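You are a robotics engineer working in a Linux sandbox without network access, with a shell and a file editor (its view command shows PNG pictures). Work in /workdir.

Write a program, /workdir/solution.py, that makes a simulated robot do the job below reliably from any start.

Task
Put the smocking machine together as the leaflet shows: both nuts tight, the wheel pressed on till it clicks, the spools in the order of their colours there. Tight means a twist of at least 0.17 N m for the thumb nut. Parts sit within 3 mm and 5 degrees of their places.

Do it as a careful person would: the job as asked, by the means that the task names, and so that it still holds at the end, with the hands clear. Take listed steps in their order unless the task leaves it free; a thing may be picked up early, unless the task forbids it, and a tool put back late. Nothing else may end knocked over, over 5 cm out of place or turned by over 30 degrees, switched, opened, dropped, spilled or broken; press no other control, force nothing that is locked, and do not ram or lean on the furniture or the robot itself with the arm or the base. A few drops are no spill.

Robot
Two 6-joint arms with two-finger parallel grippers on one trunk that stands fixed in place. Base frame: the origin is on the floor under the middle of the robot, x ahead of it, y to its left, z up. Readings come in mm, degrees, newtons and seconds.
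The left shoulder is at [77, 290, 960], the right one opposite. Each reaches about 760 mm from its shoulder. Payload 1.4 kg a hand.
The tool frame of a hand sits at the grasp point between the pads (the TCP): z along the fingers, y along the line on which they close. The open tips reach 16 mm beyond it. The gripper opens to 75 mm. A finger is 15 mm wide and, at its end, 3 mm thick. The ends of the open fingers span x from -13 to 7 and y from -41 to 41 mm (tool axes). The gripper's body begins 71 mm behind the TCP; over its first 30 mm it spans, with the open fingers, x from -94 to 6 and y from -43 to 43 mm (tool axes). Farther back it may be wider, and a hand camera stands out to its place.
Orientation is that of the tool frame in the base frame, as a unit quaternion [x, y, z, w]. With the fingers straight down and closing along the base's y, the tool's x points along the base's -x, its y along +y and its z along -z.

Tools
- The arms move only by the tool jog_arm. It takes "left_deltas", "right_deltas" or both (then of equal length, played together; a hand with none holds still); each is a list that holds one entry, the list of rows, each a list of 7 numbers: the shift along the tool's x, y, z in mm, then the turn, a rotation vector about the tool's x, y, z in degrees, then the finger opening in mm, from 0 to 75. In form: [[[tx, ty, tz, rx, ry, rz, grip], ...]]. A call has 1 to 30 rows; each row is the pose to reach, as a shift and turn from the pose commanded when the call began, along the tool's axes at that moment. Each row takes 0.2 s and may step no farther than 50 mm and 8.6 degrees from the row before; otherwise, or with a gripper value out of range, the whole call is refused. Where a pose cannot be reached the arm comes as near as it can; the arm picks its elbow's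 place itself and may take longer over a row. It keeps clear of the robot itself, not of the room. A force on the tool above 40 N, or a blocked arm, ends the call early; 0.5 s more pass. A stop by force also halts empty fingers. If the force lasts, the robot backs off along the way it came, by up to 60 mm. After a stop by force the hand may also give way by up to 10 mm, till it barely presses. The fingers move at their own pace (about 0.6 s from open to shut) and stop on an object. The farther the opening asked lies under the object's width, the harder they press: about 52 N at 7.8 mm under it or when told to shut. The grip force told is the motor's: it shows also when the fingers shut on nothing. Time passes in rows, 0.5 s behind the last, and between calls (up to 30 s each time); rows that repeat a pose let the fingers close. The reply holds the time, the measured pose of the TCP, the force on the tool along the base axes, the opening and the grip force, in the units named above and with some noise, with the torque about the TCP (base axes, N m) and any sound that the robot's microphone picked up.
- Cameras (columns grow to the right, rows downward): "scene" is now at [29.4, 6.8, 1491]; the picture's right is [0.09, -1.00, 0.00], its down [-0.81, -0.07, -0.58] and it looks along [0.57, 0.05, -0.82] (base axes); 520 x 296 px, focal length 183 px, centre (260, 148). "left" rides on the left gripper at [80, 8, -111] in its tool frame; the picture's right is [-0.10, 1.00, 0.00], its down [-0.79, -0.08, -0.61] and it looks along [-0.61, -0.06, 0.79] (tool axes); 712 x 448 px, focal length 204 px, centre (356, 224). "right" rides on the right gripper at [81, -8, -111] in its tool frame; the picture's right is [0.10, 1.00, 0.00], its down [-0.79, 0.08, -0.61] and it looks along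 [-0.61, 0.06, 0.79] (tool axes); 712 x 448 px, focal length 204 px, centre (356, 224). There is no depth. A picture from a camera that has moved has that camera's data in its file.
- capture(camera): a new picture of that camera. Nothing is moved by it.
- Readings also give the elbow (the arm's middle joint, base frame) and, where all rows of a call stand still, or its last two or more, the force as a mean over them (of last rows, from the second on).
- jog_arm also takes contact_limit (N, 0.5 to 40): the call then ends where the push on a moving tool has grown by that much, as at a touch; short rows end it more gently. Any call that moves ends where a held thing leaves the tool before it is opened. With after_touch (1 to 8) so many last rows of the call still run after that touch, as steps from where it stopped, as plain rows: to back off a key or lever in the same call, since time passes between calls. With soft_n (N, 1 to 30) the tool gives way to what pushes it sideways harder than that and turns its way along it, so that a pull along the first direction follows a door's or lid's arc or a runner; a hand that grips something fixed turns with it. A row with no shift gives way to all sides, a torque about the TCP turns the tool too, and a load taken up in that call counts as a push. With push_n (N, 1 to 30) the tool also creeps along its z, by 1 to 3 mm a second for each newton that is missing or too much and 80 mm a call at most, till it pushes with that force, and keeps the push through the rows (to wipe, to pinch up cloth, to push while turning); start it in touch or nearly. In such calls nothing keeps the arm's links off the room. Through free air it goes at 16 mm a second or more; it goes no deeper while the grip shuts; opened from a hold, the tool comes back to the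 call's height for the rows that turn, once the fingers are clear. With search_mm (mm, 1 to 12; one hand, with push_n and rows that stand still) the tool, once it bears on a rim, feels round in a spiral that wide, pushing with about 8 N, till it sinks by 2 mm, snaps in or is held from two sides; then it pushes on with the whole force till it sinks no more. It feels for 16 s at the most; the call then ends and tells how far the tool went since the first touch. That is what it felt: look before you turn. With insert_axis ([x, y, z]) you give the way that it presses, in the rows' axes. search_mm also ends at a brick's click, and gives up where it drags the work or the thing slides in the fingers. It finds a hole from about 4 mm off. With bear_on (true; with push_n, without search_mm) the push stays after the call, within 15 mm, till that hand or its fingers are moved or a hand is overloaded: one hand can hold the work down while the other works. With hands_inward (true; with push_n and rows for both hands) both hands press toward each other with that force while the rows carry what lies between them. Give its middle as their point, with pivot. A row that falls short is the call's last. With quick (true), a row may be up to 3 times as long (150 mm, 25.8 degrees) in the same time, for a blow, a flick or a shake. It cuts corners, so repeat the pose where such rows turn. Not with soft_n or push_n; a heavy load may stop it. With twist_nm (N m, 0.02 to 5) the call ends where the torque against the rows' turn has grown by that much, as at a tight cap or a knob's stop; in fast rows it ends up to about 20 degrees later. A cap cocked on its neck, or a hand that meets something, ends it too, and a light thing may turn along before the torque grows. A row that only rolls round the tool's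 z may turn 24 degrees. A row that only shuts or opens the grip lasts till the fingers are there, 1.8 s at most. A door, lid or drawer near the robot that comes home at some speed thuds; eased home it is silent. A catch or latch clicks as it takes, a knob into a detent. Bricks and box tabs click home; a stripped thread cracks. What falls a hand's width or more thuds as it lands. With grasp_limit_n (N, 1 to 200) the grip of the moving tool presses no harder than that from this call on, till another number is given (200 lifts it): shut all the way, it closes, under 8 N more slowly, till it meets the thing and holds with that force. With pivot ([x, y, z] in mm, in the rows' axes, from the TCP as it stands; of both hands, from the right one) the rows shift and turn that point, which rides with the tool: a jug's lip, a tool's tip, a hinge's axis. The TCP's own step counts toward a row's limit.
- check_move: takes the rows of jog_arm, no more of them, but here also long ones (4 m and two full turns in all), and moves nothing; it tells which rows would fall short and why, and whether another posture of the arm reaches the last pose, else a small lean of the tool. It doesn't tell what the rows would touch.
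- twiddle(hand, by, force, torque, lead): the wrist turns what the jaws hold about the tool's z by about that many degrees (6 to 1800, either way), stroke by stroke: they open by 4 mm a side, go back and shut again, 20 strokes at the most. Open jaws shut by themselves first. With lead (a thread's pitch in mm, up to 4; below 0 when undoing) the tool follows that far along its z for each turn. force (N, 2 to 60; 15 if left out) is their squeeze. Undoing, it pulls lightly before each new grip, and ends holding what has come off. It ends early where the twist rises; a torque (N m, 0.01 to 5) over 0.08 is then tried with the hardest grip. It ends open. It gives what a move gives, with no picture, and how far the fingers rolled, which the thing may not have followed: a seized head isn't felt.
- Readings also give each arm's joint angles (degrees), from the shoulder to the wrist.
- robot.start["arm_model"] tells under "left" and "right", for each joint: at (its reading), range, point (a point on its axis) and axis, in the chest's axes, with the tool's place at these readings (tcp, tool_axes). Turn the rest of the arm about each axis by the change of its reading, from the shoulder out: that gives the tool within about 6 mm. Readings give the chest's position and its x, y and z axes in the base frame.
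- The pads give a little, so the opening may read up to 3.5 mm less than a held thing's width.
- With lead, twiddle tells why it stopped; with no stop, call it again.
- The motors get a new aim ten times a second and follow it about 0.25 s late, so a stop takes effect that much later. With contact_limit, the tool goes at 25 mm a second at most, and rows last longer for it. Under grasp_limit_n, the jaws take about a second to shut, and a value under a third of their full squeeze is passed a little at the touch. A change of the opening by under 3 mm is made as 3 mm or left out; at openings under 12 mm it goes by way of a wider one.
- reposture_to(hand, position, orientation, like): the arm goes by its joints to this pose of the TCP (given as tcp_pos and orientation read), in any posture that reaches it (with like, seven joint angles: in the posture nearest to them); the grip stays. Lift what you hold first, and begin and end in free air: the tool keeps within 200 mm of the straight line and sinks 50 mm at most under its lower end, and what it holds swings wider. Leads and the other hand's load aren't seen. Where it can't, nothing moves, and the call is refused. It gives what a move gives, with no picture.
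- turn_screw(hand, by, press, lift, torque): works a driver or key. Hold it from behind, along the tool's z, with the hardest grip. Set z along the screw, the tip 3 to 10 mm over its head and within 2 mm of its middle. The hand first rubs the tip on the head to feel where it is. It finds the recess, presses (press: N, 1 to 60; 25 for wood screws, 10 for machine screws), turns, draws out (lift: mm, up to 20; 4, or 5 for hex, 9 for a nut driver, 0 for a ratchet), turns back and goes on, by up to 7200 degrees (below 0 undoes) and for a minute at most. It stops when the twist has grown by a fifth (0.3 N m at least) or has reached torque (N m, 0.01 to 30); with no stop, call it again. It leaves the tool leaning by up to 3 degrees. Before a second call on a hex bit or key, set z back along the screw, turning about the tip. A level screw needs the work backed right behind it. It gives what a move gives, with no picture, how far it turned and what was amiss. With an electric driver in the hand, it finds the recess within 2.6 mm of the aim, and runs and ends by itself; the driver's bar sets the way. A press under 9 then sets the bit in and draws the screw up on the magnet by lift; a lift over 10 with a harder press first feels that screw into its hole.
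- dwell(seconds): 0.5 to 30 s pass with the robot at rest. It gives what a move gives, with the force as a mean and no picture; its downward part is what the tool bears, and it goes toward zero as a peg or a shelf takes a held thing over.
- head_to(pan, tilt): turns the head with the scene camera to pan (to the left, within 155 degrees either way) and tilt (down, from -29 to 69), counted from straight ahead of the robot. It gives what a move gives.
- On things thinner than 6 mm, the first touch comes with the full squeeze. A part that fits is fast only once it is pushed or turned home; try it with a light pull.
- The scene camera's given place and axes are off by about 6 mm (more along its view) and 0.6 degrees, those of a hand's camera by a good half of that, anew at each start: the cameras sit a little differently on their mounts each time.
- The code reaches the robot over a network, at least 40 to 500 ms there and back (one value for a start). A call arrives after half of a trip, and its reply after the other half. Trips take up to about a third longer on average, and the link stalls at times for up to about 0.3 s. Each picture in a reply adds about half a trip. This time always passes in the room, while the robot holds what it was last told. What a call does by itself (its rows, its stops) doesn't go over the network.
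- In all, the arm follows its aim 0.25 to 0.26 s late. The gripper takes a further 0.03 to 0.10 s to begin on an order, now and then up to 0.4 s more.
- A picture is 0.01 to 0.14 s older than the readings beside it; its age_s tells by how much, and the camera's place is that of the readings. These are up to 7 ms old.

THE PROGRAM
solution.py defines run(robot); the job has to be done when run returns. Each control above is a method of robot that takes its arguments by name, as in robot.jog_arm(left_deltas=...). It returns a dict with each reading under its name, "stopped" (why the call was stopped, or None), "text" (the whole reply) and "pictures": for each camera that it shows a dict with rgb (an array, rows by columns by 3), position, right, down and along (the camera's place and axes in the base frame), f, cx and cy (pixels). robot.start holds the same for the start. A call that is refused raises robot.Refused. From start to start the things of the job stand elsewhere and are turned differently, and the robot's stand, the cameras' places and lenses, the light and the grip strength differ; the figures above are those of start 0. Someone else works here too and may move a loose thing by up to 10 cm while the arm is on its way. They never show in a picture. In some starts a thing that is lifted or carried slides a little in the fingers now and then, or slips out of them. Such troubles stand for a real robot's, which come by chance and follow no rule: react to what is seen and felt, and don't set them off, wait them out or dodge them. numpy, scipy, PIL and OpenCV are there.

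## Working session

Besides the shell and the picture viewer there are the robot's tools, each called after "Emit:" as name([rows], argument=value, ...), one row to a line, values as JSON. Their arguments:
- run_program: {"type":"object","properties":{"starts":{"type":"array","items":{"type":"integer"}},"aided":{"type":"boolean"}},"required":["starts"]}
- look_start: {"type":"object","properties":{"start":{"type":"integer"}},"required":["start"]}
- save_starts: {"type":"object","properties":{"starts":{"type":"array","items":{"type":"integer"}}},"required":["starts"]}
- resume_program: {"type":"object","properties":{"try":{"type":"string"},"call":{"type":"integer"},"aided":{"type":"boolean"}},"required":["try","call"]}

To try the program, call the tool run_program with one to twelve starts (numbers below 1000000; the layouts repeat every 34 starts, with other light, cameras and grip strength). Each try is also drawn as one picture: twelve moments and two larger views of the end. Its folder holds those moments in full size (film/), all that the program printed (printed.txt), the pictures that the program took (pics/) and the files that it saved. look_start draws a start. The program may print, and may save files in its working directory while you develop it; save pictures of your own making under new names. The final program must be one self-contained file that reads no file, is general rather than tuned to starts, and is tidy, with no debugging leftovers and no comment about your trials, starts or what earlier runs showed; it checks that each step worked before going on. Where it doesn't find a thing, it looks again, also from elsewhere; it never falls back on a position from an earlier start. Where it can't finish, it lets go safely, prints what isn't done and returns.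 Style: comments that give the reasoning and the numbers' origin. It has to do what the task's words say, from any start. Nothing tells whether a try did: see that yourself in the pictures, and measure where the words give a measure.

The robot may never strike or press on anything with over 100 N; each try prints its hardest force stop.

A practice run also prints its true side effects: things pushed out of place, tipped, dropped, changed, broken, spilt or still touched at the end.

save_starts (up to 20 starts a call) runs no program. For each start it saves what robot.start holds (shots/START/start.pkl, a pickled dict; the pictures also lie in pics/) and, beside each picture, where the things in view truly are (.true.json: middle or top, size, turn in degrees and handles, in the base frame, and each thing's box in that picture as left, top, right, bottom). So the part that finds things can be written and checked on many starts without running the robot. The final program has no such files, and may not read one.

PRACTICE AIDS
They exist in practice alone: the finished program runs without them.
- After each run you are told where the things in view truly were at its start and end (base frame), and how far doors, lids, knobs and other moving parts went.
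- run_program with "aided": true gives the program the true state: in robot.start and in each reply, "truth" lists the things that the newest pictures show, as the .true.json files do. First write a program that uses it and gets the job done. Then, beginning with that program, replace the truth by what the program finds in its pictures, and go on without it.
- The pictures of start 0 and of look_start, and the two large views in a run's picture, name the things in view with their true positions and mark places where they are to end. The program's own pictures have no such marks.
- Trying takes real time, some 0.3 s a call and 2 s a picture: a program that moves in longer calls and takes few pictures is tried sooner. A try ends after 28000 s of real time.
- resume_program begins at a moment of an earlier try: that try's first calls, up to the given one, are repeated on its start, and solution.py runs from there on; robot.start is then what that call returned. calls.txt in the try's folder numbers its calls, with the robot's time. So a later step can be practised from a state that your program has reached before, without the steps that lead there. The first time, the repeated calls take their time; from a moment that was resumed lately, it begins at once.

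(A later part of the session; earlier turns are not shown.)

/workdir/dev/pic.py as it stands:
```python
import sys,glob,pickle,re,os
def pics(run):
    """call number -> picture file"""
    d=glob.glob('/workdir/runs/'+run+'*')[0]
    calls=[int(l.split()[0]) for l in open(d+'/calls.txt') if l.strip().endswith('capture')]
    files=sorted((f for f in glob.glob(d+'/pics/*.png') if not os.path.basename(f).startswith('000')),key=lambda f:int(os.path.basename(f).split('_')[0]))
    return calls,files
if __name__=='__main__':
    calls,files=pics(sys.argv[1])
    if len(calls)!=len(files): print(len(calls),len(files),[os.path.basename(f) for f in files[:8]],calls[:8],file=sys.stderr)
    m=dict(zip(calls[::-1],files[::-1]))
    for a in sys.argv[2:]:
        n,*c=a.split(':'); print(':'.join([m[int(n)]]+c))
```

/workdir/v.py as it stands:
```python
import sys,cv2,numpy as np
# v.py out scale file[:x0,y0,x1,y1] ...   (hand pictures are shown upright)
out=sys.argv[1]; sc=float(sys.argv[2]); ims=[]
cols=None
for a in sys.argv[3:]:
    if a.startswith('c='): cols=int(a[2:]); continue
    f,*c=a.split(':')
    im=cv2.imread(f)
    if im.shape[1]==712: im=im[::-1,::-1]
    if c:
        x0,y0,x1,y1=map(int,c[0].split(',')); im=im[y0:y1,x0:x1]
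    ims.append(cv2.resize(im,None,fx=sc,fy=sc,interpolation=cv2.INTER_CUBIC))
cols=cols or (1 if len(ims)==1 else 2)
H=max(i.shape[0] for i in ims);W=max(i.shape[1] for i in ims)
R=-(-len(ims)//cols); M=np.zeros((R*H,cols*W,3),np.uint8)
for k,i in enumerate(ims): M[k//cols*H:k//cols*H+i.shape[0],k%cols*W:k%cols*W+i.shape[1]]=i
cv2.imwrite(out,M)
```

View /workdir/runs/035_start294/film.png

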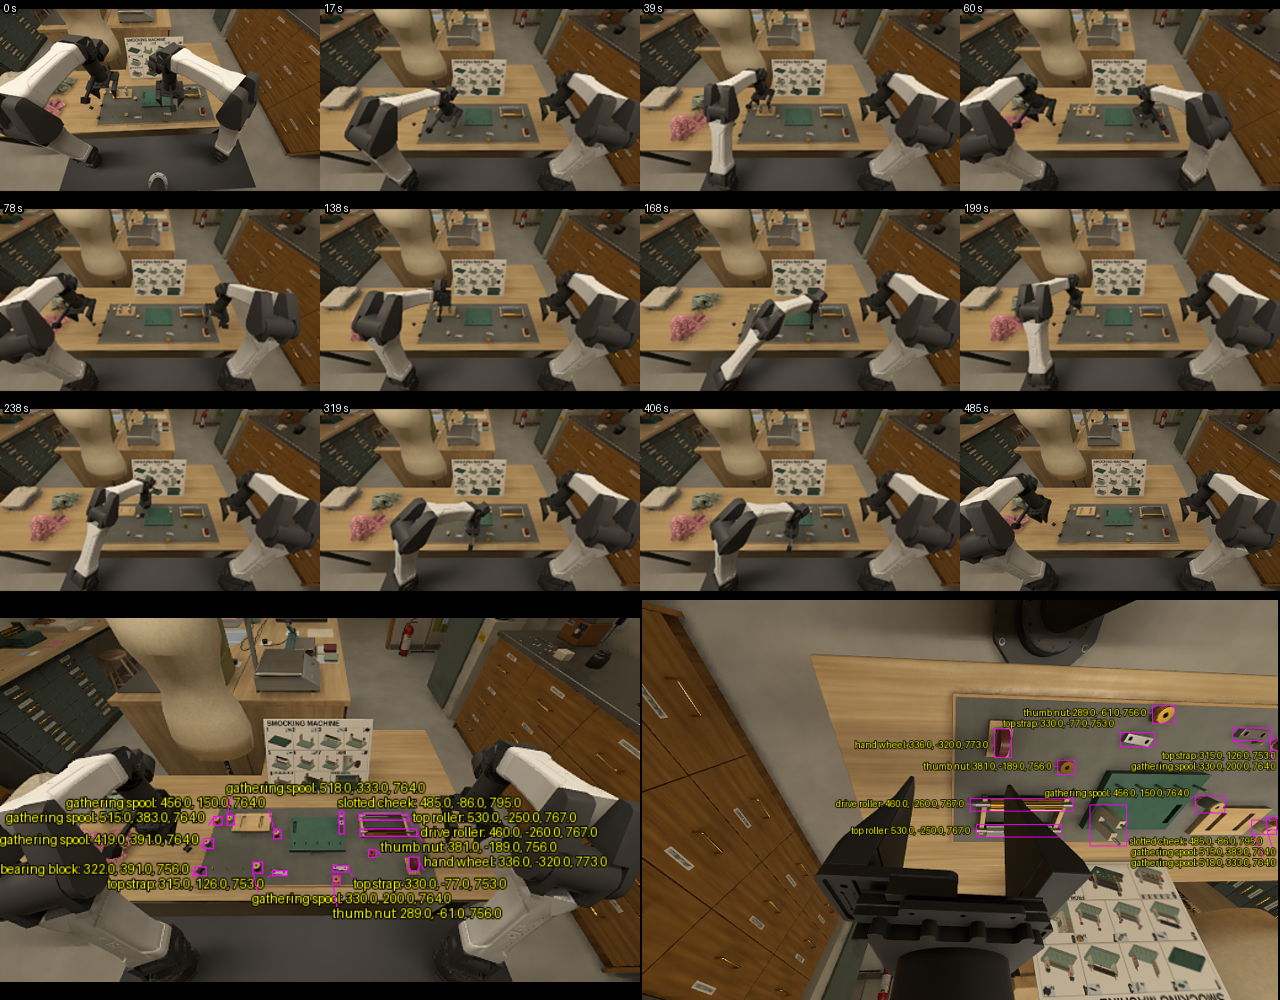

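```bash
cd /workdir; R=runs/035_start294; python v.py /tmp/a.png 1 $R/dbg_0074.jpg $R/dbg_0077.jpg $R/dbg_0079.jpg $R/dbg_0122.jpg c=2; tail -n 12 $R/calls.txt | cut -c1-200; cat src/e_view.py
```

```text
119 412.2 s jog_arm
120 414.3 s jog_arm
121 438.7 s jog_arm
122 439.0 s capture
123 441.4 s jog_arm
124 442.6 s jog_arm
125 444.6 s jog_arm
126 470.4 s jog_arm
127 473.7 s jog_arm
128 476.5 s jog_arm
129 480.4 s jog_arm
130 485.1 s jog_arm
from d_parts import *
# ----------------------------------------------------------------------------
# Pictures, and fitting shapes to their edges
# ----------------------------------------------------------------------------

DIRECTIONS = 12  # bins of edge direction in the maps for coarse searches


def sample(image, uv):
    uv = uv.astype(np.float32)
    return cv2.remap(image, uv[..., 0], uv[..., 1], cv2.INTER_LINEAR, borderMode=cv2.BORDER_REPLICATE)


class View:
    """A picture, its camera's pose (axes: right, down, along) and the (shape, pose) pairs that ride with it."""

    def __init__(self, picture):
        self.rgb = np.asarray(picture["rgb"], np.uint8)
        axes = np.array([picture["right"], picture["down"], picture["along"]], float).T
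        self.told = pose(picture["position"], Rotation.from_matrix(axes).as_matrix())
        self.T = self.told.copy()
        self.f = float(picture["f"])
        self.centre = np.array([picture["cx"], picture["cy"]]) - 0.5  # pixel indices count from a pixel's middle
        self.size = np.array(self.rgb.shape[1::-1])
        self.riders = []
        # Brightness and two colour differences, the latter weighted up since shading hardly changes them.
        # A lens blurs light, not grey values, so edges are located with the camera's gamma undone. The
        # logarithm makes contrasts count alike in light and shade; the 25 keeps the grain of black areas down.
        rgb = self.rgb.astype(np.float32)
        mix = np.float32([[0.3, 1.2, 0.5], [0.5, -1.2, 0.5], [0.2, 0, -1.0]])
        self.light = cv2.GaussianBlur(110 * (rgb / 110) ** 1.8, (0, 0), 0.6) @ mix
        self.tone = np.log(cv2.GaussianBlur(rgb, (0, 0), 0.6) + 25) @ mix
        self.maps = {}

    def project(self, points, T=None):
        """Pixels and depths of points in the base frame, for the camera at T."""
        local = apply(inv(self.T if T is None else T), points)
        return self.centre + self.f * local[..., :2] / np.maximum(local[..., 2:], 1e-3), local[..., 2]

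    def rays(self, uv):
        uv = (np.asarray(uv, float) - self.centre) / self.f
        return unit(np.concatenate([uv, np.ones_like(uv[..., :1])], -1) @ self.T[:3, :3].T)

    def on_level(self, uv, z):
        ray = self.rays(uv)
        return self.T[:3, 3] + ray * (z - self.T[2, 3]) / np.minimum(ray[..., 2:], -1e-3)

    def inside(self, uv, border=3):
        return ((uv >= border) & (uv <= self.size - 1 - border)).all(-1)

    def hidden(self, points, things):
        """Which points are behind the things, or behind what rides with the camera."""
        hidden = np.zeros(len(points), bool)
        for shape, T in list(things) + [(s, self.T @ T) for s, T in self.riders]:
            rest = np.flatnonzero(~hidden)
            back = inv(T)
            hidden[rest] = shape.hides(apply(back, points[rest]), apply(back, self.T[:3, 3]))
        return hidden

    def edges(self, things, others=()):
        """The visible edge points of things (base frame), their tangents, and their lengths in pixels."""
        parts = []
        for shape, T in things:
            point, tangent, length = shape.edges(apply(inv(T), self.T[:3, 3]))
            parts.append(np.c_[apply(T, point), tangent @ T[:3, :3].T, length])
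        rows = np.vstack(parts)
        uv, depth = self.project(rows[:, :3])
        pixels = np.linalg.norm(self.project(rows[:, :3] + rows[:, 3:6] * rows[:, 6:])[0] - uv, axis=1)
        # About one point for every 1.5 pixels of edge is all that the picture can tell apart.
        keep = (depth > 20) & self.inside(uv) & (np.diff(np.floor(np.cumsum(pixels.clip(0, 1.5)) / 1.5), prepend=0) > 0)
        rows, pixels = rows[keep], pixels[keep].clip(1.5, 4)
        keep = ~self.hidden(rows[:, :3], list(things) + list(others))
        return rows[keep, :3], rows[keep, 3:6], pixels[keep]

    def normals(self, points, tangents):
        uv = self.project(points)[0]
        along = unit(self.project(points + tangents * 0.1)[0] - uv)
        return uv, np.stack([-along[..., 1], along[..., 0]], -1)

    def peaks(self, uv, normal, reach):
        """The picture's steps along each normal: offsets to a fraction of a pixel, and strengths from 0 to 1."""
        offsets = np.arange(-reach - 1, reach + 1.01, 0.5)
        line = uv[:, None] + normal[:, None] * offsets[:, None]
        along = normal[:, None, ::-1] * [1, -1]
        profile = sum(sample(self.light, line + along * k) for k in (-1, 0, 1)) / 3
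        step = np.linalg.norm(profile[:, 2:] - profile[:, :-2], axis=2)
        left, mid, right = step[:, :-2], step[:, 1:-1], step[:, 2:]
        top = (mid > left) & (mid >= right)
        offset = offsets[2:-2] + 0.25 * top * (right - left) / np.maximum(2 * mid - left - right, 1e-6)
        contrast = mid / (profile[:, 2:-2, 0] + 10)
        return offset, top * contrast ** 2 / (contrast ** 2 + 0.09 ** 2)

    def edge_maps(self, blur):
        """For each direction, how near a pixel is to an edge that runs so, less what chance gives there."""
        if blur not in self.maps:
            gx, gy = (cv2.Sobel(self.tone, cv2.CV_32F, *d, scale=1 / 8) for d in ((1, 0), (0, 1)))
            xx, xy, yy = (gx * gx).sum(2), (gx * gy).sum(2), (gy * gy).sum(2)
            across = 0.5 * np.arctan2(2 * xy, xx - yy)
            power = xx + yy
            strength = power / (power + 0.03 ** 2 + 1.5 * cv2.GaussianBlur(power, (0, 0), 2))
            maps = []
            for k in range(DIRECTIONS):
                m = strength * np.maximum(np.cos(2 * (across - k * np.pi / DIRECTIONS)), 0) ** 3
                m = cv2.GaussianBlur(m.astype(np.float32), (0, 0), blur) * np.sqrt(1 + blur ** 2)
                maps.append(m - 0.7 * cv2.GaussianBlur(m, (0, 0), 3 * blur + 2))
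            self.maps[blur] = np.array(maps, np.float32)
        return self.maps[blur]

    def match(self, points, tangents, weights, blur):
        """Coarse scores of many sets of edge points (last two axes: point, xyz) at once."""
        uv, normal = self.normals(points, tangents)
        k = np.round(np.arctan2(normal[..., 1], normal[..., 0]) * DIRECTIONS / np.pi).astype(int) % DIRECTIONS
        at = np.round(uv).clip(0, self.size - 1).astype(int)
        return (self.edge_maps(blur)[k, at[..., 1], at[..., 0]] * self.inside(uv)) @ weights


def edge_equations(view, points, tangents, weights, origin, spread):
    """Normal equations for a small move (mm, and degrees about origin) that lays the points on the picture's
    edges, looked for within about `spread` pixels; and the length of edge that is found already."""
    if len(points) == 0:
        return np.zeros((6, 6)), np.zeros(6), 0.0
    uv, normal = view.normals(points, tangents)
    offset, strength = view.peaks(uv, normal, np.ceil(2.5 * spread))
    fit = strength * np.exp(-0.5 * (offset / spread) ** 2)
    best = fit.argmax(1)[:, None]
    miss, fit = np.take_along_axis(offset, best, 1)[:, 0], np.take_along_axis(fit, best, 1)[:, 0]
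    depth = view.project(points)[1][:, None]
    slope = np.c_[view.f * normal, -(normal * (uv - view.centre)).sum(1)] / depth @ view.T[:3, :3].T
    J = np.c_[slope, np.radians(np.cross(points - origin, slope))]
    # Errors along an edge go together over some 8 pixels, and are about half the spread.
    w = fit * weights / 8 / (0.5 * spread) ** 2
    return J.T @ (J * w[:, None]), J.T @ (w * miss), float(fit @ weights)


def belief(shift, turn, R=None):
    """The information matrix of a pose known to these deviations (mm, degrees) along the axes R."""
    axes = np.kron(np.eye(2), np.eye(3) if R is None else R[:3, :3])
    return axes @ np.diag(np.r_[np.ones(3) * shift, np.ones(3) * turn] ** -2.0) @ axes.T


class Fit:
    """A fitted pose, its information matrix, and how many of the pixels of edge in view were found."""

    def __init__(self, T, information, found, visible, plain=1.0):
        self.T, self.information, self.found, self.visible = T, information, found, visible
        self.share = found / max(visible * plain, 1.0)


def fit_thing(views, shape, start, prior, information, others=(), spreads=(3, 2, 1.4, 1, 0.8)):
    """The pose of shape that agrees best with the views and with the prior pose."""
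    T = start
    for spread in spreads:
        seen = [(v, *v.edges([(shape, T)], others)) for v in views]
        back = inv(T)
        for _ in range(3):
            move = T @ back
            H, g, found = information.copy(), information @ gap(prior, T), 0.0
            for view, points, tangents, weights in seen:
                h, b, f = edge_equations(view, apply(move, points), tangents @ move[:3, :3].T, weights, T[:3, 3], spread)
                H, g, found = H + h, g + b, found + f
            T = nudge(T, np.linalg.solve(H, g))
    return Fit(T, H, found, sum(s[3].sum() for s in seen), shape.plain)


def best_fit(fits):
    """The best of several fits of one thing. The first is the likeliest, so another must beat it by a tenth."""
    worth = np.array([fit.found - fit.visible / 3 for fit in fits])
    worth[0] += 0.1 * abs(worth[0])
    return fits[worth.argmax()]


def fit_camera(sights, start, prior, information, others=(), spreads=(4, 2.5, 1.5, 1, 0.8)):
    """The camera pose that agrees best with the prior pose and with sights: (view, things in it) from one place."""
    T = start
    for spread in spreads:
        for view, _ in sights:
            view.T = T
        seen = [(view, *view.edges(things, others)) for view, things in sights]
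        for _ in range(3):
            H, g, found = information.copy(), information @ gap(prior, T), 0.0
            for view, points, tangents, weights in seen:
                view.T = T
                h, b, f = edge_equations(view, points, tangents, weights, T[:3, 3], spread)
                H, g, found = H + h, g - b, found + f
            T = nudge(T, np.linalg.solve(H, g))
    return Fit(T, H, found, sum(s[3].sum() for s in seen))


def distinct(scores, places, apart, count):
    """Indices of the best scores whose places are at least `apart` from each other."""
    scores, chosen = np.array(scores, float), []
    while len(chosen) < count and np.isfinite(scores.max()):
        chosen.append(int(scores.argmax()))
        scores[np.linalg.norm(places - places[chosen[-1]], axis=1) < apart] = -np.inf
    return chosen


def locate_camera(view, things, prior, information, others=()):
    """Like fit_camera, for a prior of any width: turning the camera makes up for most of any error of its pose,
    so turns are tried first, out to three deviations."""
    view.T = prior
    points, tangents, weights = view.edges(things, others)
    if len(points) == 0:
        return Fit(prior, information, 0.0, 0.0)
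    eye = prior[:3, 3]
    variance = np.diag(np.linalg.inv(information))
    doubt = np.sqrt(variance[3:].max() + variance[:3].max() * np.degrees(1 / np.median(np.linalg.norm(points - eye, axis=1))) ** 2)
    if doubt < 0.6:
        return fit_camera([(view, things)], prior, prior, information, others, (3, 2, 1.4, 1, 0.8))
    steps = np.arange(-12, 13.0)
    turns = np.array([w for w in itertools.product(steps, repeat=3) if norm(w) <= min(3 * doubt, 12)])
    some = slice(None, None, len(points) // 300 + 1)
    batches = np.array_split(Rotation.from_rotvec(turns, degrees=True).as_matrix(), len(turns) // 200 + 1)
    scores = np.concatenate([view.match((points[some] - eye) @ R + eye, tangents[some] @ R, weights[some], 3) for R in batches])
    fits = [fit_camera([(view, things)], nudge(prior, np.r_[0, 0, 0, turns[k]]), prior, information, others, (7, 5, 3, 2, 1.4, 1, 0.8))
            for k in distinct(scores, turns, 2.5, 4)]
    return max(fits, key=lambda fit: fit.found)
```

View /tmp/a.png

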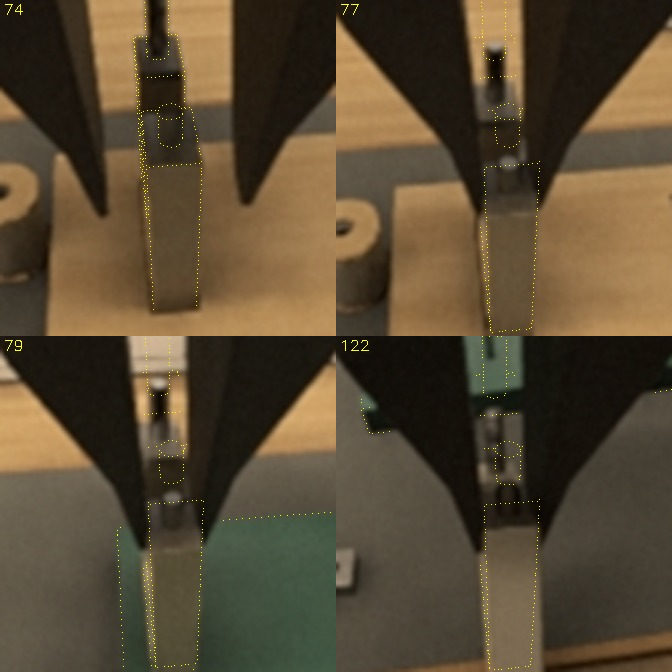

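```bash
cd /workdir; cat dev/harness.py; ls dev; grep -l "holds" dev/*.py; cat dev/notes.py
```

```text
import sys,pickle,time,traceback,os
import numpy as np, cv2
NAMES={'cheek':'slotted cheek','spool':'gathering spool'}
class Rec:
    """wraps robot: counts calls, records them; truth (aided runs) is used for logging only"""
    def __init__(s,robot,n0=0):
        s._r=robot; s.start=robot.start; s.Refused=robot.Refused; s.n=n0; s.log=[]; s.truth=None; s.notes=[]; s.looks=[]; s.last=dict(robot.start); s.B=None; s.t0=time.time(); s.job=None; s.recent=[]
        s.note(robot.start)
    def note(s,r):
        if r.get('truth'):
            s.truth=r['truth']; s.recent=(s.recent+[r['truth']])[-12:]
            for t in s.truth:
                if s.B is None and t['name']=='top roller': s.B=np.array([t['centre'][0]-70,t['centre'][1]+250,0])
    def __getattr__(s,name):
        if name.startswith('_'): raise AttributeError(name)
        f=getattr(s._r,name)
        def call(**k):
            s.n+=1
            try: r=f(**k)
            except s.Refused as e:
                s.log.append((s.n,name,k,{'refused':str(e)})); raise
            q=dict(r); q.pop('text',None)
            if q.get('pictures'): q['pictures']={c:{a:b for a,b in p.items() if a!='rgb'} for c,p in q['pictures'].items()}
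            s.log.append((s.n,name,k,q)); s.last.update(r); s.note(r)
            if r.get('heard') or r.get('stopped'): open('trace.txt','a').write('!! call %d %s %s\n'%(s.n,r.get('heard'),r.get('stopped')))
            if s.n%100==0: s.save()
            return r
        return call
    def save(s):
        pickle.dump((s.log,s.notes),open('log.pkl','wb')); pickle.dump(s.looks,open('looks.pkl','wb'))
    def true(s,kind,T,yaw=False):
        if not s.truth or s.B is None: return '#%d'%s.n
        c=kind.corners; p=T[:3,:3]@((c.min(0)+c.max(0))/2)+T[:3,3]
        m=[t for t in s.truth if t['name']==NAMES.get(kind.name,kind.name)]
        if not m: return '#%d T?'%s.n
        t=min(m,key=lambda t:np.linalg.norm(t['centre']-s.B-p)); d=t['centre']-s.B-p
        return '#%d T(%.1f %.1f %.1f)'%(s.n,*d)+(' yaw %d tilt %d'%(t['yaw'],t['tilt']) if yaw else '')
    def held(s,arm,view,free):
        s.notes.append(dict(n=s.n,arm=arm.name,kind=arm.thing.kind.name,T=view.T,mount=arm.mount,gripped=arm.gripped,width=arm.width,free=free,base=arm.world.base[1],
            things=[(t.kind.name,t.T,t.fitted) for t in arm.world.things if not (t.held or t.lost)],B=s.B))
    def looked(s,arm,view):
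        s.looks.append(dict(n=s.n,arm=arm.name,T=view.T,located=view.located,mount=arm.mount,width=arm.width,base=arm.world.base[1],B=s.B,scenery=[T for _,T in arm.world.scenery],
            things=[(t.kind.name,t.T,t.fitted,t.held,t.lost,t.leaning) for t in arm.world.things]))
    def judge(s,job):
        s.save()
        out='clock %.0f calls %d real %.0f cpu %.0f'%(s.last['clock'],s.n,time.time()-s.t0,time.process_time())
        if s.truth and s.B is not None:
            L=[t for tr in s.recent[-4:][::-1] for t in tr]
            b=[t for t in L if t['name'].endswith('base')]
            if b:
                b=b[0]; a=np.radians(b['yaw']+90); R=np.array([[np.cos(a),-np.sin(a),0],[np.sin(a),np.cos(a),0],[0,0,1]]); o=np.r_[b['centre'][:2],0]
                out+=' base %s yaw %s'%((o-s.B)[:2],b['yaw']); worst=[]
                for p in job.places:
                    c=p.kind.corners; q=R@(p.T[:3,:3]@((c.min(0)+c.max(0))/2)+p.T[:3,3])+o
                    m=[t for t in L if t['name']==NAMES.get(p.kind.name,p.kind.name)]
                    if not m: worst.append((99,p.name,None)); continue
                    t=min(m,key=lambda t:np.linalg.norm(t['centre']-q)); d=t['centre']-q
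                    worst.append((np.linalg.norm(d),p.name,t['tilt'])); open('trace.txt','a').write('JUDGE %s %s yaw %s tilt %s\n'%(p.name,d.round(1),t['yaw'],t['tilt']))
                out+=' worst '+', '.join('%s %.1f'%(n,d) for d,n,_ in sorted(worst,key=lambda w:-w[0])[:3])
        print(out); open('trace.txt','a').write('END '+out+'\n')
    def show(s,view,things,others=(),T=None,r=56):
        T=things[0][1] if T is None else T
        c=things[0][0].corners(); c=T[:3,:3]@((c.min(0)+c.max(0))/2)+T[:3,3]; sc=3
        c=view.project(c)[0]; x0=int(np.clip(c[0]-r,0,view.size[0]-2*r)); y0=int(np.clip(c[1]-r,0,view.size[1]-2*r))
        im=cv2.resize(view.rgb[y0:y0+2*r,x0:x0+2*r,::-1],None,fx=sc,fy=sc,interpolation=cv2.INTER_CUBIC)
        uv=np.round((view.project(view.edges(things,others)[0])[0]-[x0,y0]+.5)*sc-.5).astype(int); uv=uv[((uv>=0)&(uv<2*r*sc)).all(1)]
        im[uv[:,1],uv[:,0]]=(0,255,255); im=np.ascontiguousarray(im[::-1,::-1]); cv2.putText(im,str(s.n),(3,14),0,.5,(0,255,255),1)
        cv2.imwrite('dbg_%04d.jpg'%s.n,im,[cv2.IMWRITE_JPEG_QUALITY,92])
P.pkl
__pycache__
ba.py
boot.py
data.py
e1.py
e2.py
e3.py
e4.py
e5.py
e6.py
ed.py
fin.py
harness.py
job1.py
k1.py
k2.py
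k3.py
k4.py
lag.py
lg.py
mock.py
models.py
mv.py
n1.py
n2.py
n3.py
n4.py
n5.py
notes.py
p1.py
p2.py
p3.py
p4.py
p5.py
p6.py
pic.py
s1.py
s10.py
s2.py
s3.py
s4.py
s5.py
s6.py
s7.py
s8.py
s9.py
sc.py
t1.py
t10.py
t11.py
t12.py
t13.py
t14.py
t15.py
t16.py
t17.py
t18.py
t19.py
t2.py
t20.py
t21.py
t3.py
t30.py
t31.py
t32.py
t33.py
t4.py
t40.py
t41.py
t42.py
t5.py
t6.py
t7.py
t8.py
t9.py
trace.txt
truthlib.py
u1.py
u2.py
u3.py
u4.py
u5.py
u6.py
util.py
w1.py
x_ramp.py
x_steer.py
import sys,pickle,glob,re,os,json
sys.path.insert(0,'/workdir/src'); sys.path.insert(0,'/workdir/dev')
os.chdir('/tmp')
from o_job import *
from pic import pics
from PIL import Image
NAMES={'cheek':'slotted cheek','spool':'gathering spool'}
class Run:
    def __init__(s,run):
        s.d=glob.glob('/workdir/runs/'+run)[0]; s.log,s.notes=pickle.load(open(s.d+'/log.pkl','rb')); s.by={n:(nm,k,r) for n,nm,k,r in s.log}
        calls,files=pics(run); s.files=dict(zip(calls[::-1],files[::-1]))
    def view(s,n,note=None):
        nm,k,r=s.by[n]; p=dict(r['pictures'][k['camera']]); p['rgb']=np.array(Image.open(s.files[n]).convert('RGB')); v=View(p)
        if note: v.T=note['T']; v.riders=[(hand_screen(note['width']),inv(note['mount']))]
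        return v
    def truth(s,note,name=None):
        name=name or note['kind']; L=[t for t in s.by[note['n']][2].get('truth') or [] if t['name']==NAMES.get(name,name)]
        p=(note['T']@inv(note['mount'])@note['gripped'])[:3,3]
        return min((np.array(t['centre'])-note['B'] for t in L),key=lambda c:norm(c-p)) if L else None
```

```bash
cd /workdir; cat src/g_arm.py; grep -h "SLID" runs/03[345]_*/trace.txt | cut -c1-200 | wc -l;  grep  "SLID" runs/03[45]_*/trace.txt | cut -c6-200 | sed 's/trace.txt: *//' | head -40
```

```text
from f_hand import *
# ----------------------------------------------------------------------------
# An arm that learns its own errors from its camera and allows for its joints' softness and friction
# ----------------------------------------------------------------------------

# Measured on the arm, joint by joint. A link trails its motor's reading by the backlash (degrees, with a scatter) and by
# a share FLEX of the motor's own lag. In all, friction holds it some degrees behind its command, and a load bends it
# away at so many N m for each degree.
BACKLASH = np.array([0.07, 0.0, 0.0, 0.02, 0.07, 0.04])
BACKLASH_SCATTER = np.array([0.07, 0.04, 0.05, 0.1, 0.1, 0.1])
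FLEX = np.array([0.28, 0.28, 0.2, 0.04, 0.04, 0.04])
FRICTION = np.array([0.08, 0.28, 0.13, 0.5, 0.45, 0.48])
STIFFNESS = np.array([5.0, 5.0, 5.4, 0.68, 0.18, 0.175])
# How far off the readings may be before any picture: the joints' zeros (degrees), the shoulder's place against the
# board and the fingers' against the wrist (mm and degrees each). They cover the "some millimetres and 2 to 6 degrees"
# of the robot's description and the error of the scene camera that finds the board.
DOUBT = np.r_[0.5, 1.2, 0.8, 3.5, 1.5, 3.5, 18, 14, 7, 0.5, 1.2, 1.0, 1, 1, 1.5, 0.3, 0.3, 0.3, BACKLASH_SCATTER]
# What is allowed for when a picture does not fit: the board may have been pushed, or the posture is a new one.
JOLT = np.r_[np.full(6, 0.4), 5, 5, 2, 0, 0, 0.5, np.zeros(12)]
VIEW_HEIGHT = 872.0  # with the TCP at this height the fingertips pass 20 mm over the tallest part, found or not
ZEROS, STAND, FINGERS, SLACK = (slice(k, k + 6) for k in range(0, 24, 6))


class Trouble(Exception):
    """A step did not go as it should; the caller looks again and tries anew."""


def jog(aims, **options):
    """One call that commands joint angles row by row, given for one arm or both. Falling short is Trouble."""
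    robot = next(iter(aims)).robot
    try:
        reply = robot.jog_arm(**{arm.name + "_deltas": arm.rows(rows) for arm, rows in aims.items()}, **options)
    except robot.Refused as refusal:
        raise Trouble("a move was refused: %s" % refusal) from None
    for why in [arm.moved(reply, rows[-1]) for arm, rows in aims.items()]:
        if why:
            raise Trouble(why)


class Arm:
    def __init__(self, robot, name):
        self.robot, self.name, self.side = robot, name, 1 if name == "left" else -1
        self.site, self.world = np.eye(4), None
        self.error, self.covariance = np.zeros(24), np.diag(DOUBT ** 2)
        self.read(robot.start)
        self.q, self.play = self.motors.copy(), np.zeros(6)  # the links' angles, and the backlash that is taken up
        self.aim, self.opening = self.q.copy(), FULL_OPENING  # what is commanded
        self.mount = inv(forward(self.side, self.q)) @ View(robot.start["pictures"][name]).told
        self.thing = self.gripped = self.grasp = None  # what is held; its pose in the tool frame, as gripped and as seen last
        self.hold, self.held_width = None, 0.0  # the number of that grasp, and the opening that it gave
        self.load = 0.0  # N of its weight that the arm bears
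        self.heard = ""  # the sounds during its calls
        self.free_moves = 0

    def read(self, reply):
        """Joint readings come in tenths of a degree, which is 0.8 mm at the tool; the tool's reading sharpens them."""
        q = np.delete(np.array(reply[self.name + "_joint angles"], float), 2)
        told = pose(reply[self.name + "_tcp_pos"], Rotation.from_quat(reply[self.name + "_orientation"]).as_matrix())
        J, W = jacobian(self.side, q), belief(0.1, 0.07)
        self.motors = q + np.linalg.solve(J.T @ W @ J + np.eye(6) / 0.04 ** 2, J.T @ W @ gap(told, forward(self.side, q)))
        self.width = reply[self.name + "_gripper_width"]
        self.force = np.array(reply.get(self.name + "_mean force", reply[self.name + "_force"]), float)
        self.moment = np.array(reply[self.name + "_moment"], float)

    # Where the hand truly is

    def frames(self, error):
        at = pose(shoulder(self.side))
        return nudge(self.site @ at, error[STAND]) @ inv(at), nudge(np.eye(4), error[FINGERS])

    def tool(self, q=None, error=None):
        """The tool's true pose in the board's frame at the joint angles q."""
        q, error = self.q if q is None else q, self.error if error is None else error
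        stand, fingers = self.frames(error)
        return stand @ forward(self.side, q + error[ZEROS] + error[SLACK]) @ fingers

    def joints(self, T):
        """The joint angles at which the tool truly is at T (one pose or many)."""
        stand, fingers = self.frames(self.error)
        q = backward(self.side, inv(stand) @ T @ inv(fingers))
        return q - self.error[ZEROS] - self.error[SLACK]

    def camera_slopes(self, error):
        camera = self.tool(error=error) @ self.mount
        return camera, np.array([gap(self.tool(error=error + 0.01 * e) @ self.mount, camera) / 0.01 for e in np.eye(24)]).T

    def picture(self):
        view = View(self.robot.capture(camera=self.name)["pictures"][self.name])
        stand = inv(self.tool() @ self.mount) @ self.frames(self.error)[0]
        view.riders = [(hand_screen(self.width), inv(self.mount)), (beam_screen(), stand)]
        return view

    def look(self):
        """Takes a picture, locates its camera by the board, then the machine's base, which lies loose, and then the
        camera again by both. From that it learns its errors (an iterated Kalman filter)."""
        view, world = self.picture(), self.world
        prior, J = self.camera_slopes(self.error)
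        unmodelled, others = belief(0.15, 0.04), [t.body for t in world.loose()]
        if self.thing:
            others.append((self.thing.kind.shape, self.tool() @ self.grasp))
        tries = []
        for covariance in (self.covariance, self.covariance + np.diag(JOLT ** 2)):
            information = np.linalg.inv(J @ covariance @ J.T + np.linalg.inv(unmodelled))
            tries.append((locate_camera(view, [world.board], prior, information, others + world.machine()), information, covariance))
            if tries[0][0].share > 0.72:
                break
        fit, information, covariance = tries[-1] if tries[-1][0].share > 1.1 * tries[0][0].share else tries[0]
        view.T, view.located = fit.T, fit.share > 0.5 and fit.found > 150
        note = "%.2f %d" % (fit.share, fit.found)  # DEV
        view.base_seen = view.located and follow_base(view, world, others)
        if view.base_seen:
            fit = fit_camera([(view, [world.board] + world.machine())], fit.T, prior, information, others, (1.5, 1, 0.8))
        if view.located:
            H = fit.information - information
            H -= H @ np.linalg.solve(H + unmodelled, H)
            error, known = self.error, np.linalg.inv(covariance)
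            for _ in range(2):
                camera, J = self.camera_slopes(error)
                error = error + np.linalg.solve(known + J.T @ H @ J, J.T @ H @ gap(fit.T, camera) + known @ (self.error - error))
            self.error, self.covariance = error, np.linalg.inv(known + J.T @ H @ J)
        view.T = fit.T if view.located else prior
        self.robot.looked(self, view)  # DEV
        trace("look", self.name, note, "%.2f %d" % (fit.share, fit.found), gap(fit.T, prior))  # DEV
        return view

    def find_mount(self):
        """The camera may sit several millimetres off its given place, most along its view. The fingers' outlines at
        three openings tell where it is. False if they are not clear."""
        sights = []
        for opening in (FULL_OPENING, 50.0, 25.0):
            self.set_fingers(opening)
            view = self.picture()
            view.riders = []
            sights.append((view, [(finger_outlines(self.width), np.eye(4))]))
        information = belief((2.5, 2.5, 6), 0.35, self.mount)
        starts = [self.mount @ pose(shift) for shift in itertools.product((-3, 3), (0,), (-9, 0, 9))]
        fit = max((fit_camera(sights, T, self.mount, information, spreads=(6, 4, 2.5, 1.5, 1, 0.8)) for T in starts), key=lambda f: f.found)
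        trace("mount", self.name, "%.2f" % fit.share, gap(fit.T, self.mount))  # DEV
        self.set_fingers(FULL_OPENING)
        if fit.share > 0.6:
            self.mount = fit.T
        return fit.share > 0.6

    # Moving

    def slopes(self, q, at=0 * Z):
        """The Jacobian in the board's axes for the point `at` of the tool frame."""
        return np.kron(np.eye(2), self.site[:3, :3]) @ jacobian(self.side, q, forward(self.side, q)[:3, :3] @ at)

    def give(self, q, force, torque=0 * Z, at=0 * Z):
        """How far the command must lie beyond the joints q for the tool to exert this force (N) and torque (N m)."""
        return self.slopes(q, at).T @ np.r_[np.degrees(force) / 1000, torque] / STIFFNESS

    def neutral(self, q):
        """The command under which the joints would rest at q if they had no friction."""
        return q + self.give(q, Z * self.load)

    def rows(self, aims):
        back = inv(forward(self.side, self.aim))
        steps = [back @ forward(self.side, aim) for aim in aims]
        return [[np.r_[T[:3, 3], rotvec(T), self.opening].tolist() for T in steps]]

    def moved(self, reply, aim):
        """Takes note of a call that commanded `aim` last. Returns why it fell short, if it did."""
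        before = self.motors
        self.read(reply)
        self.heard += " " + str(reply.get("heard") or "")
        why = reply["stopped"] or next((str(v) for k, v in reply.items() if k.startswith(self.name + " hand out of reach")), None)
        self.aim = np.array(self.motors if why else aim)  # after a stop the robot commands the pose that it has got to
        self.free_moves *= not why
        self.play = np.clip(self.play + self.motors - before, -BACKLASH, BACKLASH)
        self.q = self.motors - self.play - FLEX * (self.aim - self.motors)
        # What the pictures told of the backlash's scatter fades as the joints move.
        kept = np.r_[np.ones(18), 0.9 * np.exp(-np.abs(self.motors - before) / 0.5)]
        self.error = self.error * kept
        self.covariance = self.covariance * np.outer(kept, kept) + np.diag((1 - kept ** 2) * DOUBT ** 2)
        return why

    def send(self, aims, opening=None, **options):
        self.opening = self.opening if opening is None else float(opening)
        jog({self: aims}, **options)

    def commands(self, path):
        """Commands that make the joints follow the path: each leads its joint by its friction. Also returns how
        far each joint goes on its last way."""
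        held, aims, run = self.q.copy(), [], np.zeros(6)
        for q in path:
            moving = (np.abs(q - held) > 0.15 * FRICTION) | ((q - held) * run > 0)
            step = np.where(moving, q - held, 0)
            run = np.where(step * run < 0, step, run + step)
            held = held + step
            aims.append(self.neutral(held) + FRICTION * np.sign(run))
        return aims, run

    def follow(self, path, pace=40.0, opening=None):
        """Goes along a path of joint angles, easing in and out, at `pace` mm a row at most. Returns how far each
        joint went on its last way."""
        path = np.vstack([self.q, path])
        poses = [forward(self.side, q) for q in path]
        steps = np.array([gap(b, a) for a, b in zip(poses, poses[1:])])
        length = np.maximum(np.linalg.norm(steps[:, :3], axis=1), np.linalg.norm(steps[:, 3:], axis=1) * 40 / 6) / pace
        length = np.r_[0, np.cumsum(length + 1e-6)]
        ends = np.linspace(0, length[-1], int(length[-1] / 17) + 2)
        for start, end in zip(ends, ends[1:]):
            count = int(1.5 * (end - start)) + 3
            t = np.arange(1, count + 1) / count
            along = start + (end - start) * t * t * (3 - 2 * t)
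            aims, run = self.commands(np.array([np.interp(along, length, joint) for joint in path.T]).T)
            self.send(aims + aims[-1:], opening)
        return run

    def line(self, T):
        """Joint angles along the straight way from here to the pose T."""
        start = self.tool()
        step = gap(T, start)
        count = int(max(norm(step[:3]) / 4, norm(step[3:]) / 2)) + 1
        path = self.joints(np.array([nudge(start, step * k / count) for k in range(1, count + 1)]))
        if spare(path, OVERRUN).min() < min(0, spare(self.q, OVERRUN) - 2):
            raise Trouble("the %s arm does not reach there" % self.name)
        return path

    def slide(self, T, pace=8.0, opening=None):
        self.follow(self.line(T), pace, opening)

    def nearly(self, T, at, slack=0.4):
        """Joint angles that bring the tool's point `at` exactly where the pose T has it. The wrist's joints stick
        and then jump by some 0.4 degrees, so they stay as they are if they are that near; the others make up for it."""
        q = self.joints(T)
        q[3:] = np.where(np.abs(q - self.q) < slack, self.q, q)[3:]
        for _ in range(2):
            q[:3] += np.linalg.solve(self.slopes(q, at)[:3, :3], apply(T, at) - apply(self.tool(q), at))
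        return q

    def steer(self, T, at=TIP_MIDDLE):
        self.follow([self.nearly(T, at)], 4.0)

    def settle(self, T, tolerance, at=TIP_MIDDLE):
        """Each move scatters anew by a millimetre or two, so this steers until the point `at` is near enough to its
        place in the pose T, getting less strict as it goes on. What two misses have in common is no scatter: either
        the command is not what it is thought to be, or the hand meets something."""
        before, allowed = 0 * Z, 0 * Z
        for tries in range(9):
            miss = apply(self.tool(), at) - apply(T, at)
            trace("  miss", miss)  # DEV
            if norm(miss) < tolerance * (1 + tries / 6):
                return
            if miss @ before > 5 and norm(allowed) < 10:
                allowed = allowed + (miss + before) / 3
                self.aim[:3] += np.linalg.solve(self.slopes(self.q, at)[:3, :3], (miss + before) / 3)
            before = miss
            self.steer(T, at)
        if norm(apply(self.tool(), at) - apply(T, at)) > tolerance + 3:
            self.free_moves = 0
            raise Trouble("the %s hand does not get to its place" % self.name)

    def set_fingers(self, opening, **options):
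        self.send([self.aim] * 3, opening, **options)

    def ease(self):
        """Rows that take the command back to where the joints are, so that the tool presses on nothing."""
        aim = self.neutral(self.q)
        return list(np.linspace(self.aim, aim, 2 + int(np.abs(aim - self.aim).max() / 3))[1:]) + [aim]

    # Travelling

    def raised(self, q, height):
        """Joint angles on the way straight up from q, as far as the joints allow."""
        poses = np.array([shifted(self.tool(q), Z * h) for h in np.linspace(0, height, int(height / 8) + 2)])
        path = self.joints(poses)
        path[:, 1] -= 0.5 * np.maximum(JOINT_RANGE[2, 0] - path[:, 2], 0)  # a bent elbow lowers the hand
        path = path.clip(*JOINT_RANGE.T)
        path[0] = q
        return path

    def room(self, relief, path, opening, wider):
        """The least spare height of the hand, and of what it holds, along a path."""
        poses = np.array([self.tool(q) for q in path])
        room = HAND_CLOUD.clearance(relief, poses, opening, wider=wider).min()
        if self.thing:
            room = min(room, relief.clearance(apply(poses @ self.grasp, self.thing.kind.cloud), wider).min())
        return room

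    def travel(self, goal, opening=None):
        """Goes up, across and down to the joint angles `goal`, no higher than it takes to pass well over all
        things: a part that slips out then does not fall far."""
        relief, widest = self.world.relief(), max(self.opening, opening or 0) if not self.thing else self.width
        low, high = (self.tool(q)[2, 3] for q in (self.q, goal))
        for level in max(min(low, high), VIEW_HEIGHT if self.world.lost() else 0) + np.arange(0, 300, 12):
            up, down = self.raised(self.q, max(level - low, 0)), self.raised(goal, max(level - high, 0))[::-1]
            across = np.linspace(up[-1], down[0], int(np.abs(down[0] - up[-1]).max() / 1.2) + 2)
            if self.room(relief, across, widest, 12) > 10 and body_room(across).min() > min(*body_room(across[[0, -1]]), 15) - 3:
                break
        else:
            raise Trouble("the %s arm finds no free way" % self.name)
        if opening not in (None, self.opening) and level > low + 3:  # down here the fingers may have no room to move
            self.follow(up)
            up = up[-1:]
        run = self.follow(np.vstack([up, across, down]), 24.0 if self.thing else 40.0, opening)
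        self.learn_command(run)

    def learn_command(self, run):
        """Rows count from the commanded pose, which no reading tells. But a joint that has run on in free air trails
        its command by just its friction, so the mean of what is left over is the error of self.aim."""
        more = self.aim - self.neutral(self.q) - FRICTION * np.sign(run)
        self.free_moves += 1
        self.aim = self.aim - np.where(np.abs(run) > 2 * FRICTION + 0.5, more.clip(-2, 2), 0) / min(self.free_moves + 0.5, 16)

    def park(self):
        """Goes high up in front of its own shoulder, out of the other arm's way and of the scene camera's view."""
        goal = backward(self.side, pointing((330, 400 * self.side, 950), 0, 0))
        if not self.world:
            self.learn_command(self.follow(np.linspace(self.q, goal, 10)))
        elif np.abs(self.q - goal).max() > 8:
            self.travel(goal)
38
034_start238/hold 0.44 268 alt 0.66 418 [-1.1 -1.   5.7 -2.9 -0.  -0.9] SLID [-1.1 -1.   5.7 -2.9 -0.  -0.9] 24.8 [-5.3 -2.3 -2. ] #382 T(-0.2 -0.3 -0.5)
034_start244/hold 0.68 89 alt 0.81 105 [-0.8  0.3  2.2  1.   2.8  0. ] SLID [-0.8  0.3  2.2  1.   2.8  0. ] 23.3 [-6.  -2.3 -0.1] #327 T(0.3 -0.5 -1.2)
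034_start246/hold 0.70 105 alt 0.87 132 [ 0.9  0.   2.1 -0.  -7.9  0. ] SLID [ 0.9  0.   2.1 -0.  -7.9  0. ] 13.9 [-3.8  0.8 -2.2] #278 T(-0.4 -0.8 0.1)
034_start246/hold 0.68 103 alt 0.86 129 [ 0.2 -0.1  1.7 -0.  -6.   0. ] SLID [ 0.2 -0.1  1.7 -0.  -6.   0. ] 13.9 [ 7.7 -3.6 -0.8] #282 T(-0.1 0.1 -0.2)
034_start246/hold 0.71 109 alt 0.88 130 [-0.   0.   1.4 -0.  -3.5  0. ] SLID [-0.   0.   1.4 -0.  -3.5  0. ] 13.9 [-10.2   2.7  -1.2] #286 T(0.4 0.3 -0.5)
034_start246/hold 0.71 106 alt 0.89 132 [ 0.1  0.   0.9 -0.  -4.2  0. ] SLID [ 0.1  0.   0.9 -0.  -4.2  0. ] 13.9 [-10.5   3.2  -0.4] #290 T(0.4 -0.3 -0.7)
034_start246/hold 0.54 65 alt 0.73 111 [ 1.5  0.7  0.5  1.8 -6.1  0.1] SLID [ 1.5  0.7  0.5  1.8 -6.1  0.1] 23.0 [ 0.9  0.8 -4.1] #445 T(-2.5 -1.0 1.0)
034_start253/hold 0.62 92 alt 0.78 120 [ 0.4 -0.5  0.4 -4.3 -4.5 -1.1] SLID [ 0.4 -0.5  0.4 -4.3 -4.5 -1.1] 23.2 [ 1.  -0.6 -3.5] #561 T(0.6 0.4 -1.0)
034_start253/hold 0.53 65 alt 0.71 107 [-1.   0.2 -1.2  0.9  5.3 -0. ] SLID [-1.   0.2 -1.2  0.9  5.3 -0. ] 23.2 [ 0.4 -0.1  3.3] #564 T(3.0 0.3 -0.4)
034_start261/hold 0.66 94 alt 0.81 117 [-0.3 -0.3 -0.3 -3.4  3.9 -0.1] SLID [-0.3 -0.3 -0.3 -3.4  3.9 -0.1] 23.4 [-3.9 -2.6  0.7] #589 T(0.9 0.9 0.1)
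034_start263/hold 0.34 61 alt 0.72 125 [ 0.2 -0.   1.7  0.3  0.5 -0. ] SLID [ 0.2 -0.   1.7  0.3  0.5 -0. ] 13.8 [ 0.6 -0.4 -3.6] #287 T(0.8 -0.1 -0.1)
034_start264/hold 0.63 165 alt 0.92 229 [  1.6  -1.6  -0.8 -11.9 -11.8   0.2] SLID [  1.6  -1.6  -0.8 -11.9 -11.8   0.2] 49.0 [-0.6 -0.4  2.5] #289 T(-1.3 1.2 1.5)
034_start268/hold 0.60 86 alt 0.78 105 [ -1.6  -2.1  -3.1 -13.2  11.    0. ] SLID [ -1.6  -2.1  -3.1 -13.2  11.    0. ] 22.8 [ 3.  -1.7  0. ] #720 T(1.9 2.1 3.1)
035_start281/hold 0.69 88 alt 0.88 112 [ 0.4  0.1  2.2  0.  -5.4  0.1] SLID [ 0.4  0.1  2.2  0.  -5.4  0.1] 13.8 [ 4.3 -5.4 -4.2] #302 T(0.6 0.2 -0.2)
035_start281/hold 0.74 94 alt 0.86 113 [ 0.1  0.   1.3  0.  -3.4  0.1] SLID [ 0.1  0.   1.3  0.  -3.4  0.1] 13.8 [ 7.2 -9.9 -0.6] #306 T(0.3 0.1 -0.7)
035_start286/hold 0.58 213 alt 0.76 296 [-2.4  0.5 -3.1  0.5  0.   0.1] SLID [-2.4  0.5 -3.1  0.5  0.   0.1] 11.2 [ 4.1 -0.8 -4.1] #59 T(0.0 0.0 0.1)
035_start288/hold 0.65 93 alt 0.84 118 [-0.2 -0.4 -0.2  2.8 -1.1 -0. ] SLID [-0.2 -0.4 -0.2  2.8 -1.1 -0. ] 22.8 [ 0.2 -0.5 -4.2] #419 T(0.1 -0.4 0.6)
035_start288/hold 0.61 148 alt 0.74 173 [ 2.5  0.3 -1.1 -0.2  1.9  0. ] SLID [ 2.5  0.3 -1.1 -0.2  1.9  0. ] 22.3 [ 2.3  0.9 -2.6] #791 T(-1.4 -0.6 0.7)
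035_start288/hold 0.74 174 alt 0.81 193 [-0.   0.1 -0.4 -3.7 -0.6  0. ] SLID [-0.   0.1 -0.4 -3.7 -0.6  0. ] 22.3 [ 0.6 -0.7 -3.8] #804 T(0.2 0.8 1.0)
035_start296/hold 0.66 96 alt 0.78 112 [ 0.2  0.2  0.3  2.6 -2.1  0. ] SLID [ 0.2  0.2  0.3  2.6 -2.1  0. ] 22.9 [ 1.1  1.  -3.4] #386 T(-0.5 -0.0 0.4)
035_start296/hold 0.57 163 alt 0.70 198 [ 1.6  1.3 -0.8  2.5 -2.7  0. ] SLID [ 1.6  1.3 -0.8  2.5 -2.7  0. ] 22.9 [ 1.5  1.1 -3.9] #830 T(-0.7 -1.3 0.5)
035_start297/hold 0.70 99 alt 0.87 121 [-0.1 -0.2 -0.2  2.5 -0.9  0. ] SLID [-0.1 -0.2 -0.2  2.5 -0.9  0. ] 23.8 [ 1.9  0.1 -4.6] #424 T(0.2 -0.6 -0.1)
035_start300/hold 0.60 307 alt 0.75 382 [ 0.8 -0.4 -3.9  1.5  0.   0.1] SLID [ 0.8 -0.4 -3.9  1.5  0.   0.1] 25.0 [ 9.2  4.2 -4. ] #266 T(-0.4 -0.1 0.1)
035_start300/hold 0.71 75 alt 0.90 91 [-0.  -0.1 -3.6 -0.  10.5 -0.1] SLID [-0.  -0.1 -3.6 -0.  10.5 -0.1] 13.8 [-6.8  6.3 -0.2] #345 T(1.4 -0.1 4.5)
035_start300/hold 0.63 152 alt 0.79 188 [ 1.4  0.1 -1.  -0.   4.3 -0. ] SLID [ 1.4  0.1 -1.  -0.   4.3 -0. ] 22.6 [ 7.6  6.1 -1.3] #748 T(-1.4 0.1 0.8)
035_start301/hold 0.68 97 alt 0.77 106 [-0.8  0.3  0.9  1.3  3.6  0. ] SLID [-0.8  0.3  0.9  1.3  3.6  0. ] 23.7 [ 5.4 -4.  -2.1] #418 T(1.7 -0.7 -1.0)
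035_start301/hold 0.71 100 alt 0.78 110 [-0.6  0.3  0.4  1.1  3.   0. ] SLID [-0.6  0.3  0.4  1.1  3.   0. ] 23.7 [ 6.1 -3.6 -2.1] #422 T(2.5 -0.5 -1.5)
035_start301/hold 0.75 106 alt 0.81 121 [-1.   0.4  0.6  1.3  3.5  0. ] SLID [-1.   0.4  0.6  1.3  3.5  0. ] 23.7 [-7.   4.1 -0.8] #444 T(3.3 -0.5 -2.1)
```

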